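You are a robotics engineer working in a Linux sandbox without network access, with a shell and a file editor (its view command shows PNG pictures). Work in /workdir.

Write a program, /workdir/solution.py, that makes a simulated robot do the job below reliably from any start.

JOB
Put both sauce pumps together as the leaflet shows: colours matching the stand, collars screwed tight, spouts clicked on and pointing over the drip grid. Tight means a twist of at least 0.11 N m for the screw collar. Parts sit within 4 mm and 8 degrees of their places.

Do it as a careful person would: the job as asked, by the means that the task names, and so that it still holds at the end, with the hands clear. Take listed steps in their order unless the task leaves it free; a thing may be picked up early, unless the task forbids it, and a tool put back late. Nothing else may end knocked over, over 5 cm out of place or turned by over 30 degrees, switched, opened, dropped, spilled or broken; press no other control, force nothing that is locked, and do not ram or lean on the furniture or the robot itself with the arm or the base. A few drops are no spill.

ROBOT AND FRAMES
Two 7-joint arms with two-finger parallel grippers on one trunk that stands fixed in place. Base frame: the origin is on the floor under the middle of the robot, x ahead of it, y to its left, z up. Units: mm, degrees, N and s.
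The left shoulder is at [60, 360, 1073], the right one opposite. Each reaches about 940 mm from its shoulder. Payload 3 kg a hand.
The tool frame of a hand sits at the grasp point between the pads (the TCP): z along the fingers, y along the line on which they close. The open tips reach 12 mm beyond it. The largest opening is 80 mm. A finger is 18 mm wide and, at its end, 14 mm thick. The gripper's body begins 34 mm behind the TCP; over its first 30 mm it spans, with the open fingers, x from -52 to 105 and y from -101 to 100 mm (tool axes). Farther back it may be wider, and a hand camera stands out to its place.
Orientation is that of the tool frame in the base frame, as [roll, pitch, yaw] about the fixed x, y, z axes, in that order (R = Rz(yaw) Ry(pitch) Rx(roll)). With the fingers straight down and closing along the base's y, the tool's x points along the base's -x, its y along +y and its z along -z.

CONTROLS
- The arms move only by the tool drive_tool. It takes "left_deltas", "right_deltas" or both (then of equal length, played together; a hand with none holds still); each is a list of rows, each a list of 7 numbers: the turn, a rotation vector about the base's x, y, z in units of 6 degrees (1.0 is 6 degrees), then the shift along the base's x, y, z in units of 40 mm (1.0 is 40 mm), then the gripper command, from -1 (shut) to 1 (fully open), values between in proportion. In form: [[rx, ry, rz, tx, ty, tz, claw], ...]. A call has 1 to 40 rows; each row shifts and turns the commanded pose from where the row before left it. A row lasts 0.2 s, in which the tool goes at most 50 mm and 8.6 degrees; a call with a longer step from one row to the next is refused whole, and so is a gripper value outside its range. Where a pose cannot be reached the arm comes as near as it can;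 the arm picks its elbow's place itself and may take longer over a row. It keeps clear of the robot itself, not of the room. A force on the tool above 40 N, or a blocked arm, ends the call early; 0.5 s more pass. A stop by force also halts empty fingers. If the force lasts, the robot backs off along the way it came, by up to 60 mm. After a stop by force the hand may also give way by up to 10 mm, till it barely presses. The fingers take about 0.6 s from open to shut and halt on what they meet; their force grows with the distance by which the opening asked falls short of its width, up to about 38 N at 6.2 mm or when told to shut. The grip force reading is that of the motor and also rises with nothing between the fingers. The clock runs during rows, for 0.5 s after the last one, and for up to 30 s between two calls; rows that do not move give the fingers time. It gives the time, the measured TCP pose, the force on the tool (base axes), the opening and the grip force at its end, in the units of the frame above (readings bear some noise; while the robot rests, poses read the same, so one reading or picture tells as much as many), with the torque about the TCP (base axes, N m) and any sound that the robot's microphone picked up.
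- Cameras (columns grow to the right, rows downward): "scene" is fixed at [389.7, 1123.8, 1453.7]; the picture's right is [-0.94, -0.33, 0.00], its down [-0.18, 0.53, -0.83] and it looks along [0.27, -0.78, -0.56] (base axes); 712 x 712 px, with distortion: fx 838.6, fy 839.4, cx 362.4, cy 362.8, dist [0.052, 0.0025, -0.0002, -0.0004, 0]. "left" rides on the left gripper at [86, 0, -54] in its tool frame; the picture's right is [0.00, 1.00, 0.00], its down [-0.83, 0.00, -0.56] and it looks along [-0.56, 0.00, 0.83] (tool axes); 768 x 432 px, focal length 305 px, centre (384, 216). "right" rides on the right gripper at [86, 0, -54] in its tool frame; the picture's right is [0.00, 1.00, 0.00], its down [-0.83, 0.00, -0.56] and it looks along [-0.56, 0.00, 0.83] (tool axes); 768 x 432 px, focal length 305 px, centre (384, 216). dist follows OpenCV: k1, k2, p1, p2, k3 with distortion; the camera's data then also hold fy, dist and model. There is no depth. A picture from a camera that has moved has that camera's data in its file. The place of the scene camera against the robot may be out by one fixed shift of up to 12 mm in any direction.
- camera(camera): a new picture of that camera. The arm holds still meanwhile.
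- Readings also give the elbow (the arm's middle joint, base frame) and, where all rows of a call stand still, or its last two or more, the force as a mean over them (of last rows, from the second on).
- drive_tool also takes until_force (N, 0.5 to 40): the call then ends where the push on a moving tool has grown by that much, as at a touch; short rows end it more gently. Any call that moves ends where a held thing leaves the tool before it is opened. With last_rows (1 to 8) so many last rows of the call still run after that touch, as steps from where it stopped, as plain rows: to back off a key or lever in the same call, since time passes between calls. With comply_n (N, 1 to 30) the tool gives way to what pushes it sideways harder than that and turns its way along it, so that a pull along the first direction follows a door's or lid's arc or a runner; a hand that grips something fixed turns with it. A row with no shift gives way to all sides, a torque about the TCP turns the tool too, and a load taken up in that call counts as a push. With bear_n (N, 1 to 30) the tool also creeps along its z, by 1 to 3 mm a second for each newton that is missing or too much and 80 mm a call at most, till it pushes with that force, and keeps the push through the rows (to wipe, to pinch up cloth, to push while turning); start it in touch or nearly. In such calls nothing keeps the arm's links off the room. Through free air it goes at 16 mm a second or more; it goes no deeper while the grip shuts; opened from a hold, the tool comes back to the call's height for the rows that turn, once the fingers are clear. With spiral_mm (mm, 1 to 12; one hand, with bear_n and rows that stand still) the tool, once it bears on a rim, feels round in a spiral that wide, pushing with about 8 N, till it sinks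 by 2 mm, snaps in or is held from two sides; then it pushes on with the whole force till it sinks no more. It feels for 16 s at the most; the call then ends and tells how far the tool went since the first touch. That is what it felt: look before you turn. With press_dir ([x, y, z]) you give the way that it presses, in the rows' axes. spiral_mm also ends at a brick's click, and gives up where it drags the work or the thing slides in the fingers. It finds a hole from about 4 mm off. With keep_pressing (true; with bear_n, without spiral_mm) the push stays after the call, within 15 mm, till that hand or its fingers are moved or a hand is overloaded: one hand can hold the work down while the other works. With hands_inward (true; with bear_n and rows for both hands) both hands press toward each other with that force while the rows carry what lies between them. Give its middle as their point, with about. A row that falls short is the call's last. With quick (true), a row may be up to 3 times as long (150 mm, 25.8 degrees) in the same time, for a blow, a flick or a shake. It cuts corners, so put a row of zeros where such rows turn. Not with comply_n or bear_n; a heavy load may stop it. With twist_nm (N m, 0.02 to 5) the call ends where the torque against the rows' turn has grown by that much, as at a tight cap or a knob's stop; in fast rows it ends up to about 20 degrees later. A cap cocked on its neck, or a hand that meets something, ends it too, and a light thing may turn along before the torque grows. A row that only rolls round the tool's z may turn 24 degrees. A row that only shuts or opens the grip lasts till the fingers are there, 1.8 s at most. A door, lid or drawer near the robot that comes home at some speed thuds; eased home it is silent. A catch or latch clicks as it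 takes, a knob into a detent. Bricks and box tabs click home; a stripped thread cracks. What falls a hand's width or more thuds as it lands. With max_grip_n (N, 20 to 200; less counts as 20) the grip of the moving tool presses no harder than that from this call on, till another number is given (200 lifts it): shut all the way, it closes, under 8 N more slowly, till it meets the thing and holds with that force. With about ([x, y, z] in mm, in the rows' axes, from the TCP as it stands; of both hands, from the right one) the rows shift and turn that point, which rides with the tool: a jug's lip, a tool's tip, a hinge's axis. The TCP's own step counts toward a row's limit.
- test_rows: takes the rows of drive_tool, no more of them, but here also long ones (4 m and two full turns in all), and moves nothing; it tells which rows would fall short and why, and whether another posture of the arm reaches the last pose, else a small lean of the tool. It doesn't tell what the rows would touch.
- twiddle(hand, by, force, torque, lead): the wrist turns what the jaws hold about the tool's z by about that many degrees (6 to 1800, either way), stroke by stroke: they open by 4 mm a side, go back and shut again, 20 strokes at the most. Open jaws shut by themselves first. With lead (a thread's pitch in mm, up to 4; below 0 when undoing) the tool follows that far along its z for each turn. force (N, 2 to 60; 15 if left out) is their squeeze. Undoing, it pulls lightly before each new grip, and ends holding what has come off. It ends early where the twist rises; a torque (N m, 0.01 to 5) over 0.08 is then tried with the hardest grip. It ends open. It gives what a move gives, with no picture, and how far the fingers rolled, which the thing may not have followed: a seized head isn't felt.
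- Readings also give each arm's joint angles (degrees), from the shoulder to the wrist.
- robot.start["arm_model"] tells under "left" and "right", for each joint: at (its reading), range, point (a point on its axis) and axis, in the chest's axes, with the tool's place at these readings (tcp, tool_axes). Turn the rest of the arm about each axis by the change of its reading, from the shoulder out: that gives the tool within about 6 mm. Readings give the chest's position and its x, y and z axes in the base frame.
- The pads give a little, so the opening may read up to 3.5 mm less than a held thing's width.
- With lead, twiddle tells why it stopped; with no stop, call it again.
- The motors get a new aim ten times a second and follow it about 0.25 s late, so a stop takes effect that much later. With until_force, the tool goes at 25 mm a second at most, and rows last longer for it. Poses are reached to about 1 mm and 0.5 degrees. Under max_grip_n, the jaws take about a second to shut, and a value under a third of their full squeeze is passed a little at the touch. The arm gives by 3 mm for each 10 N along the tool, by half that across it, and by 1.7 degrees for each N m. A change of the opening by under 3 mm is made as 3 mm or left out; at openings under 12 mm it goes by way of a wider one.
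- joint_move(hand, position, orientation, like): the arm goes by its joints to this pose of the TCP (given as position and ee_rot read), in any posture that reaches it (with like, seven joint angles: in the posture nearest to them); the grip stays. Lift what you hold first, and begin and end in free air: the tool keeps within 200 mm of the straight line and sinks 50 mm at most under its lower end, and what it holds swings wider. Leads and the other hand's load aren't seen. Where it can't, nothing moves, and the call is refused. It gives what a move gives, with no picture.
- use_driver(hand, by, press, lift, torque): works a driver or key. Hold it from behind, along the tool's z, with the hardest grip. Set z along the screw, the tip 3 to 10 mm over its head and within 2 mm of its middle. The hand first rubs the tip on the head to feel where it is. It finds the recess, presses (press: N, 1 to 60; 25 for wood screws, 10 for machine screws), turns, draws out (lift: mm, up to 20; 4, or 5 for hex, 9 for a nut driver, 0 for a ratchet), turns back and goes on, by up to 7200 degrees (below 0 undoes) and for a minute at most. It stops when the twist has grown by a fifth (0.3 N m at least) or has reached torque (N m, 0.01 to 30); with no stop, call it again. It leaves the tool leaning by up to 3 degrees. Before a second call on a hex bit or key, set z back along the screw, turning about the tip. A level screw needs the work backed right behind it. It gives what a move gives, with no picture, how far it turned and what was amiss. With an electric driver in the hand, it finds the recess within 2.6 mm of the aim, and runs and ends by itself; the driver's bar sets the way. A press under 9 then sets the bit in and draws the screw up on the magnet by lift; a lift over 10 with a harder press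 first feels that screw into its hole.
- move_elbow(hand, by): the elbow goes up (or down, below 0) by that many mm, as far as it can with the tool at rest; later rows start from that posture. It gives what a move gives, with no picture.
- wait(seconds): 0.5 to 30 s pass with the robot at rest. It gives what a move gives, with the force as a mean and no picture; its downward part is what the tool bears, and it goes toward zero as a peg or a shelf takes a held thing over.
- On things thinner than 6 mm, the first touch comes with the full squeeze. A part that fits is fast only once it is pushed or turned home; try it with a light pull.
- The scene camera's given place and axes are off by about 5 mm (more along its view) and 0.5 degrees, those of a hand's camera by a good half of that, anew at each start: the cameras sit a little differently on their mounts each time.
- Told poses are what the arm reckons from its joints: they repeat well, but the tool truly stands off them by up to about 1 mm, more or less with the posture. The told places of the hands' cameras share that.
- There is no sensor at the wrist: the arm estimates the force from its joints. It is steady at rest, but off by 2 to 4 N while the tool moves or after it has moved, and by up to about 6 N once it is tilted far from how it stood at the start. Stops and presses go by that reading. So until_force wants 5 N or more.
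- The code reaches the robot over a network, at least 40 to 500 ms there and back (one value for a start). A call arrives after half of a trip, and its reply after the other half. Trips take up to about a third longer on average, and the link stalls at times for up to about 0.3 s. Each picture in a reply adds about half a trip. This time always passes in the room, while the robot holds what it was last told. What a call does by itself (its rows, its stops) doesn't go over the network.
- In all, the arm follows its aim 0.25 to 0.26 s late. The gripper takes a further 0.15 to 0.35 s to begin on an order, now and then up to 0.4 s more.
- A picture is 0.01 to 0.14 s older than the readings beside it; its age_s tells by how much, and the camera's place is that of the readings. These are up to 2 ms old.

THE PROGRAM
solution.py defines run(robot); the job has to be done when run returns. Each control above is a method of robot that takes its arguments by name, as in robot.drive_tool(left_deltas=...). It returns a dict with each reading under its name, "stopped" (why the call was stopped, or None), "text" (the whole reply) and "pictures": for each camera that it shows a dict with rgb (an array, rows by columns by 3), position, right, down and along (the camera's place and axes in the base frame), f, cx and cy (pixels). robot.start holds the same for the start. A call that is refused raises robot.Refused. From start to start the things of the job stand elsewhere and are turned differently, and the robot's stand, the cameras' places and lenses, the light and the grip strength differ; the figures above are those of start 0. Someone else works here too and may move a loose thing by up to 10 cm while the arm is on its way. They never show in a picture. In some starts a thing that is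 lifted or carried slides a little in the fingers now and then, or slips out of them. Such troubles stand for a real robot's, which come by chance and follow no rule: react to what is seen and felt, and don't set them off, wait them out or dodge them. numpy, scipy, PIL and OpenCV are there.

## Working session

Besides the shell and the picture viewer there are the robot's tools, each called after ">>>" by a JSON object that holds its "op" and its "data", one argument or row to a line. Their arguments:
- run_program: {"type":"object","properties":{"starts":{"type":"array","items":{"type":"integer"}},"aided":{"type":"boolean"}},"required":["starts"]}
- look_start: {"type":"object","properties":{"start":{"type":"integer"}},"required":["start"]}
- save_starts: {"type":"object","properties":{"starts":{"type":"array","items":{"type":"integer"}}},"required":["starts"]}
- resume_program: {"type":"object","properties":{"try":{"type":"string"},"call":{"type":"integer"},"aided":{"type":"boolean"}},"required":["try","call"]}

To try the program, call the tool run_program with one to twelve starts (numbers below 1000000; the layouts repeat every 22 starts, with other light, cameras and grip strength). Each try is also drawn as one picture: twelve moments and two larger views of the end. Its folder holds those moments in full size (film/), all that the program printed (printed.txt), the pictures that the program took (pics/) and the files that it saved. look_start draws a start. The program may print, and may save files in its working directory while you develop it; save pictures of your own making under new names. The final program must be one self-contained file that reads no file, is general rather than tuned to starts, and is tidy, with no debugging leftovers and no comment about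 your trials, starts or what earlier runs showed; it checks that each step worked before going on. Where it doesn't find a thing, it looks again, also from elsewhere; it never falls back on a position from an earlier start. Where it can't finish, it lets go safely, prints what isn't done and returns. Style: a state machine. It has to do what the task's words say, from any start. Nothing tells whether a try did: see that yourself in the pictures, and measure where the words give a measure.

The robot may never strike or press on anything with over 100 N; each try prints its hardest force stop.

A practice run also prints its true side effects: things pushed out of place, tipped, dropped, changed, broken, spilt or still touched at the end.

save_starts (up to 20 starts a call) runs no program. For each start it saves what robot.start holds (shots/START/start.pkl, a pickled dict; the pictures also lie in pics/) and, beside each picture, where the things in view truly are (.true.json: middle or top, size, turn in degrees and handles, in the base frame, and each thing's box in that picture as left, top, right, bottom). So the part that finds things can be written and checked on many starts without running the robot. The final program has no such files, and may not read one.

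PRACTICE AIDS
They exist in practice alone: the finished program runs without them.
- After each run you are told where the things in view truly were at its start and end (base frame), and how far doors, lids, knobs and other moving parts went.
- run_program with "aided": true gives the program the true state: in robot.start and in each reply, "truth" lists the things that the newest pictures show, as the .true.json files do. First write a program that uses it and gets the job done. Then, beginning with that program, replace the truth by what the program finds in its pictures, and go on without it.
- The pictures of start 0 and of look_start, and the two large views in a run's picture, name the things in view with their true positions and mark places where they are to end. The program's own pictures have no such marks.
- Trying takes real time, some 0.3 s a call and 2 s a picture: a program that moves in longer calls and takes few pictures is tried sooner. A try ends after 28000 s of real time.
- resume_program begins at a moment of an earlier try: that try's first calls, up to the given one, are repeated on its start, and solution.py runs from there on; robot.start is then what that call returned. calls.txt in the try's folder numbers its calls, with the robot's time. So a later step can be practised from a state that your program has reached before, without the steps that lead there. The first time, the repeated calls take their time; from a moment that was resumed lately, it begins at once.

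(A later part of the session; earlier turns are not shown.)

View /workdir/tmp/a.png

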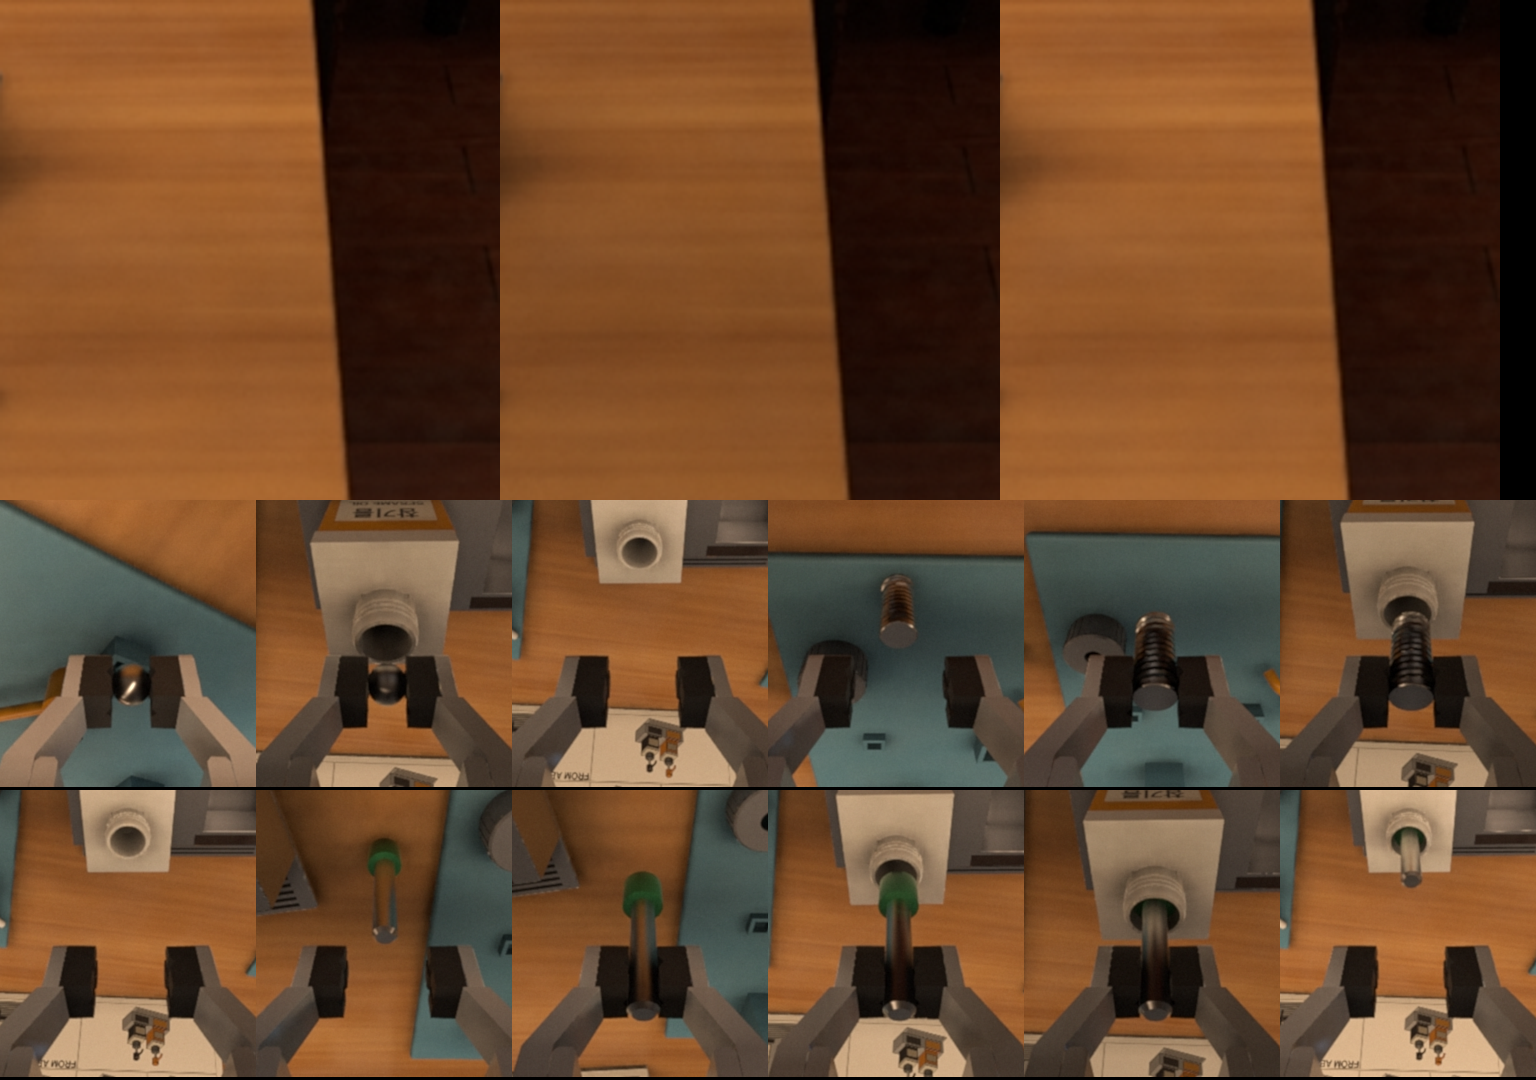

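```bash
cd /workdir && ls && cat devlib.py && ls runs && tail -5 runs/009_start0/calls.txt
```

```text
devlib.py
pics
runs
shots
solution.py
src
start0
tmp
import numpy as np, pickle, os, time
from scipy.spatial.transform import Rotation as Rot
def Rz(a): return Rot.from_euler('z',a,degrees=True).as_matrix()
def Ry(a): return Rot.from_euler('y',a,degrees=True).as_matrix()
def Rx(a): return Rot.from_euler('x',a,degrees=True).as_matrix()
DOWN=np.diag([-1.,1,-1])
def tool(az,tilt,spin):
    """fingers lean toward azimuth az by tilt; spin 0: camera on the near side"""
    return Rz(az)@Ry(-tilt)@Rz(spin)@DOWN
class Dev:
    def __init__(s,robot):
        s.r=robot; s.last=robot.start; s.grip={'left':1.,'right':1.}; s.shots=[]
    def pose(s,h):
        return np.array(s.last[h+'_position'],float),Rot.from_euler('xyz',s.last[h+'_ee_rot'],degrees=True).as_matrix()
    def rows(s,h,p,R,step=40,ang=7,grip=None):
        p0,R0=s.pose(h); d=np.array(p,float)-p0; rv=Rot.from_matrix(R@R0.T).as_rotvec(degrees=True)
        n=int(max(1,np.ceil(np.linalg.norm(d)/step),np.ceil(np.linalg.norm(rv)/ang)))
        if grip is not None: s.grip[h]=grip
        return [list(rv/n/6)+list(d/n/40)+[s.grip[h]] for _ in range(n)]
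    def go(s,h,p,R,step=40,ang=7,grip=None,**k):
        rows=s.rows(h,p,R,step,ang,grip)
        for i in range(0,len(rows),40):
            s.last=s.r.drive_tool(**{h+'_deltas':rows[i:i+40]},**k)
            if s.last['stopped']: print('STOP',s.last['stopped']);break
        p1,R1=s.pose(h)
        print('go',h,np.round(p,1),'err',np.round(p1-p,1),round(np.degrees(Rot.from_matrix(R1@R.T).magnitude()),2),'q',s.last[h+'_joint angles'],'F',s.last[h+'_contact_force'],'gap',s.last[h+'_finger_gap'],'t',s.last['clock'])
        return s.last
    def jm(s,h,p,R,like=None):
        k={} if like is None else {'like':list(like)}
        try:
            s.last=s.r.joint_move(hand=h,position=[float(x) for x in p],orientation=[float(x) for x in Rot.from_matrix(R).as_euler('xyz',degrees=True)],**k)
        except s.r.Refused as e:
            print('refused',h,p,e); return None
        p1,R1=s.pose(h)
        print('jm',h,np.round(p,1),'err',np.round(p1-p,1),round(np.degrees(Rot.from_matrix(R1@R.T).magnitude()),2),'q',s.last[h+'_joint angles'],'t',s.last['clock'],s.last['stopped'])
        return s.last
    def pic(s,c,tag=''):
        r=s.r.camera(camera=c)
        s.shots.append(dict(cam=c,tag=tag,pic=r['pictures'][c],reply={k:v for k,v in r.items() if k!='pictures'}))
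        return r
    def save(s,name='shots.pkl'):
        pickle.dump(s.shots,open(name,'wb'))
def show(r,h='left'):
    print('  t',r['clock'],r[h+'_position'],r[h+'_ee_rot'],'F',r[h+'_contact_force'],'M',r[h+'_moment'],'gap',r[h+'_finger_gap'],r[h+'_finger_force'])
    for l in r['text'].split('\n'):
        if not l.startswith(('left_','right_','chest','clock','left joints','right joints')): print('   >>',l[:230])
def truth(r,*names):
    for t in r.get('truth',[]):
        if any(n in t['name'] for n in names): print('   T',t['name'],t['centre'],t['yaw'],t['tilt'],{k:v for k,v in t.items() if k not in ('name','centre','yaw','tilt','size','foot_top_z','box')})
class D2(Dev):
    def dr(s,rows,h='left',**k):
        s.last=s.r.drive_tool(**{h+'_deltas':rows},**k); show(s.last,h); return s.last
    def g(s,mm,h='left',**k):
        s.grip[h]=mm/40-1; return s.dr([[0,0,0,0,0,0,s.grip[h]]],h,**k)
    def down(s,dz,f=6,step=4,h='left',**k):
        n=int(np.ceil(abs(dz)/step)); return s.dr([[0,0,0,0,0,-dz/n/40,s.grip[h]]]*n,h,until_force=f,**k)
    def up(s,dz,h='left',step=20):
        n=int(np.ceil(abs(dz)/step)); return s.dr([[0,0,0,0,0,dz/n/40,s.grip[h]]]*n,h)
    def fine(s,p,R,h='left'):
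        s.go(h,p,R)
        for i in range(2):
            if np.linalg.norm(s.pose(h)[0]-p)>0.5: s.go(h,p,R)
003_start0
004_start0
005_start0
006_start0
007_start0
008_start0
009_start0
114 186.7 s drive_tool
115 187.7 s drive_tool
116 189.1 s drive_tool
117 190.5 s drive_tool
118 190.8 s camera
```

```bash
cd /workdir && cat src/a_head.py src/b_geometry.py && cat tmp/e7.py && cat tmp/truth.py
```

```text
"""Assembles two sauce pumps on their stand with a two-armed robot."""
import itertools

import cv2
import numpy as np
from scipy import ndimage
from scipy.spatial.transform import Rotation

X, Y, Z = np.eye(3)
HANDS = ("left", "right")


# --------------------------------------------------------------------------
# Poses and convex solids
# --------------------------------------------------------------------------

def unit(v):
    v = np.asarray(v, float)
    return v / np.maximum(np.linalg.norm(v, axis=-1, keepdims=True), 1e-12)


def turn(axis, degrees):
    return Rotation.from_rotvec(np.asarray(axis, float) * degrees, degrees=True).as_matrix()


def rotation_vector(matrix):
    return Rotation.from_matrix(matrix).as_rotvec(degrees=True)


def angle_between(a, b):
    return float(np.degrees(np.arccos(np.clip(unit(a) @ unit(b), -1, 1))))


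def align(a, b):
    """The smallest rotation that takes direction a to direction b."""
    return turn(unit(np.cross(a, b)), angle_between(a, b))


def heading(v):
    return float(np.degrees(np.arctan2(v[1], v[0])))


def wrap(degrees):
    return (degrees + 180) % 360 - 180


def across(axis):
    u = unit(np.cross(axis, X if abs(axis[0]) < 0.9 else Y))
    return u, np.cross(axis, u)


class Pose:
    def __init__(self, position=(0, 0, 0), rotation=np.eye(3)):
        self.p = np.array(position, float)
        self.R = np.array(rotation, float)

    def __matmul__(self, other):
        return Pose(self(other.p), self.R @ other.R)

    def __call__(self, points):
        return np.asarray(points, float) @ self.R.T + self.p

    def local(self, points):
        return (np.asarray(points, float) - self.p) @ self.R

    def inverse(self):
        return Pose(-self.R.T @ self.p, self.R.T)

    def shifted(self, shift):
        return Pose(self.p + shift, self.R)

    def turned(self, rotation, about):
        return Pose(about + rotation @ (self.p - about), rotation @ self.R)

    @property
    def axis(self):
        return self.R[:, 2]


def line(a, b, step):
    """Evenly spaced samples of a straight edge: rows of point and tangent."""
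    a, b = np.asarray(a, float), np.asarray(b, float)
    count = max(2, round(np.linalg.norm(b - a) / step + 0.01))
    share = (np.arange(count)[:, None] + 0.75) / (count + 0.5)
    return np.hstack([a + share * (b - a), np.tile(unit(b - a), (count, 1))])


def polygon(corners, step):
    return np.vstack([line(a, b, step) for a, b in zip(corners, np.roll(corners, -1, 0))])


def rectangle(x, y, z, step):
    return polygon([(x[0], y[0], z), (x[1], y[0], z), (x[1], y[1], z), (x[0], y[1], z)], step)


def circle(centre, axis, radius, step):
    u, v = across(axis)
    angles = np.linspace(0, 2 * np.pi, max(10, round(2 * np.pi * radius / step)), endpoint=False)[:, None]
    return np.hstack([centre + radius * (np.cos(angles) * u + np.sin(angles) * v),
                      np.cos(angles) * v - np.sin(angles) * u])


class Solid:
    """A convex body, bounded by the planes normals . p <= offsets."""

    def __init__(self, normals, corners):
        self.normals = unit(normals)
        self.corners = np.asarray(corners, float)
        self.offsets = (self.corners @ self.normals.T).max(0)

    def distance(self, points):
        return (points @ self.normals.T - self.offsets).max(-1)

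    def hides(self, eye, points, grow):
        room = self.offsets + grow - self.normals @ eye
        rate = (points - eye) @ self.normals.T
        share = room / np.where(np.abs(rate) < 1e-9, 1e-9, rate)
        enter = np.where(rate < -1e-9, share, 0).max(1)
        leave = np.where(rate >= -1e-9, share, 1).min(1)
        return np.maximum(enter, 0) < np.minimum(leave, 1)

    def edges(self, step):
        return np.zeros((0, 6))

    def limbs(self, eye, step):
        """The outlines of curved faces, which depend on the eye's place."""
        return np.zeros((0, 6))


class Box(Solid):
    def __init__(self, x, y, z):
        self.spans = x, y, z
        super().__init__(np.vstack([np.eye(3), -np.eye(3)]), list(itertools.product(x, y, z)))

    def edges(self, step):
        x, y, z = self.spans
        return np.vstack([rectangle(x, y, level, step) for level in z]
                         + [line((a, b, z[0]), (a, b, z[1]), step) for a in x for b in y])


class Round(Solid):
    """A cylinder or the frustum of a cone, between two points or two heights."""

    def __init__(self, start, end, radius, end_radius=None, rims=(0, 1)):
        self.ends = [np.array(e, float) if np.ndim(e) else e * Z for e in (start, end)]
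        self.radii = radius, radius if end_radius is None else end_radius
        self.rims = rims
        self.axis = unit(self.ends[1] - self.ends[0])
        self.slope = (self.radii[0] - self.radii[1]) / np.linalg.norm(self.ends[1] - self.ends[0])
        u, v = across(self.axis)
        angles = np.radians(np.arange(0, 360, 11.25))[:, None]
        spokes = np.cos(angles) * u + np.sin(angles) * v
        super().__init__(np.vstack([spokes[1::2] + self.slope * self.axis, self.axis, -self.axis]),
                         np.vstack([e + r * spokes[::2] for e, r in zip(self.ends, self.radii)]))

    def edges(self, step):
        return np.vstack([np.zeros((0, 6))]
                         + [circle(self.ends[i], self.axis, self.radii[i], step) for i in self.rims])

    def limbs(self, eye, step):
        offset = eye - self.ends[0]
        height = offset @ self.axis
        radial = offset - height * self.axis
        cosine = (self.radii[0] - self.slope * height) / max(np.linalg.norm(radial), 1e-6)
        if abs(cosine) >= 1:
            return np.zeros((0, 6))
        u = unit(radial)
        v = np.cross(self.axis, u) * np.sqrt(1 - cosine ** 2)
        return np.vstack([line(self.ends[0] + self.radii[0] * s, self.ends[1] + self.radii[1] * s, step)
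                          for s in (cosine * u + v, cosine * u - v)])


class Sphere(Solid):
    def __init__(self, centre, radius):
        self.centre, self.radius = np.array(centre, float), radius
        spokes = unit([s for s in itertools.product((-1, 0, 1), repeat=3) if any(s)])
        super().__init__(spokes, self.centre + radius * spokes)
        self.offsets -= 0.12 * radius

    def distance(self, points):
        return np.linalg.norm(points - self.centre, axis=-1) - self.radius

    def limbs(self, eye, step):
        sine = self.radius / np.linalg.norm(eye - self.centre)
        toward = unit(eye - self.centre)
        return circle(self.centre + self.radius * sine * toward, toward,
                      self.radius * np.sqrt(1 - sine ** 2), step)


class Shape:
    """A thing's solids, and the further edges (marks) that show on their faces."""

    def __init__(self, solids, step, marks=(), plain=()):
        self.solids = list(solids) + list(plain)
        self.outlined = list(solids)
        self.step = step
        self.edges = np.vstack([s.edges(step) for s in solids] + list(marks))
        self.corners = np.vstack([s.corners for s in self.solids])
        self.middle = (self.corners.min(0) + self.corners.max(0)) / 2
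        self.radius = np.linalg.norm(self.corners - self.middle, axis=1).max()

    def distance(self, points):
        return np.min([s.distance(points) for s in self.solids], 0)

    def hides(self, eye, points, grow):
        rays = unit(points - eye)
        near = np.linalg.norm(np.cross(rays, self.middle - eye), axis=1) < self.radius + 2 * abs(grow)
        hidden = np.zeros(len(points), bool)
        if near.any():
            hidden[near] = np.any([s.hides(eye, points[near], grow) for s in self.solids], 0)
        return hidden

    def outline(self, eye):
        """The edge samples that an eye (in the thing's frame) can see."""
        samples = np.vstack([self.edges] + [s.limbs(eye, self.step) for s in self.outlined])
        return samples[~self.hides(eye, samples[:, :3], -0.12)]
PO=np.array([665.2,161.7,0])
def run(robot):
    d=D2(robot); t0=time.time(); Z=np.array([0,0,1.]); d.grip['left']=-1
    Rr=Rz(70)@Ry(-(78-34.17))@DOWN
    d.jm('right',[620,20,915],Rr,like=[30,40,0,90,0,40,0])
    d.g(80); truth(d.last,'barrel'); d.up(90)
    R=tool(0,0,10)
    d.go('left',PO+920*Z,R); truth(d.pic('right'),'barrel'); d.g(40); d.go('left',PO+875*Z,R); d.down(14); d.g(0)
    d.up(40); truth(d.pic('right'),'barrel'); d.pic('left')
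    d.down(50,f=15); truth(d.pic('right'),'barrel')
    for i in range(2): d.dr([[0,0,0,0,0,.05,-1]]+[[0,0,0,0,0,0,-1]]*2); truth(d.last,'barrel')
    d.down(10); d.g(40); d.up(90); truth(d.pic('left'),'barrel')
    d.jm('right',[620,-400,1000],DOWN,like=[0,20,0,100,0,60,0])
    # ball
    p=np.array([735.4,670.4,0]); R=tool(0,0,-60)
    d.go('left',p+950*Z,R,grip=-.3); d.go('left',p+790*Z,R); truth(d.pic('left'),'ball'); d.down(35); d.up(1); d.g(0,max_grip_n=20); d.up(50); truth(d.pic('left'),'ball')
    d.up(150); R=tool(0,0,10); d.go('left',PO+960*Z,R); d.fine(PO+890*Z,R); truth(d.pic('left'),'ball'); d.down(20); d.up(1); d.g(24); d.up(80); truth(d.pic('left'),'ball')
    # spring
    p=np.array([611.8,457.6,0]); R=tool(0,0,0)
    d.go('left',p+950*Z,R,grip=-.2); d.go('left',p+810*Z,R); truth(d.pic('left'),'spring'); d.down(28); d.g(0,max_grip_n=20); d.up(50); truth(d.pic('left'),'spring')
    d.up(130); R=tool(0,0,10); d.go('left',PO+960*Z,R); d.fine(PO+906*Z,R); truth(d.pic('left'),'spring'); d.down(35); d.up(1); d.g(24); d.up(80); truth(d.pic('left'),'spring','ball')
    # plunger
    p=np.array([690.3,356.4,0]); R=tool(0,0,0)
    d.go('left',p+950*Z,R,grip=-.3); d.go('left',p+825*Z,R); truth(d.pic('left'),'plunger'); d.down(30); d.g(0,max_grip_n=200); d.up(50); truth(d.pic('left'),'plunger')
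    d.up(130); R=tool(0,0,10); d.go('left',PO+975*Z,R); d.fine(PO+927*Z,R); truth(d.pic('left'),'plunger'); d.down(50); truth(d.pic('left'),'plunger','spring')
    for i in range(4): d.dr([[0,0,0,0,0,-.05,-1]]+[[0,0,0,0,0,0,-1]]*2)
    d.up(9); d.g(24); d.up(60); truth(d.pic('left'),'plunger','spring','ball','barrel')
    d.save()
import json,glob,pickle
def things(s):
    out=[]
    for c in ('scene','right','left'):
        for t in json.load(open(f'/workdir/shots/{s}/pics/000_{c}.true.json'))['things']:
            if not any(o['name']==t['name'] and o['centre']==t['centre'] for o in out): out.append(t)
    return sorted(out,key=lambda t:(t['name'],t['centre'][1]))
if __name__=='__main__':
  for s in list(range(24)):
    d=pickle.load(open(f'/workdir/shots/{s}/start.pkl','rb'))
    print('==',s,d['left_position'],d['right_position'],d['pictures']['scene']['position'], d['chest position'])
    T=things(s)
    print('   '+' | '.join(f"{t['name'].replace('pump ','').replace('sesame oil','O').replace('soy sauce','S').replace('valve ','').replace('screw ','')} {int(t['centre'][0])},{int(t['centre'][1])},{int(t['centre'][2])} y{int(t['yaw'])}"+(f" T{t['tilt']}" if t['tilt'] else '') for t in T))
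```

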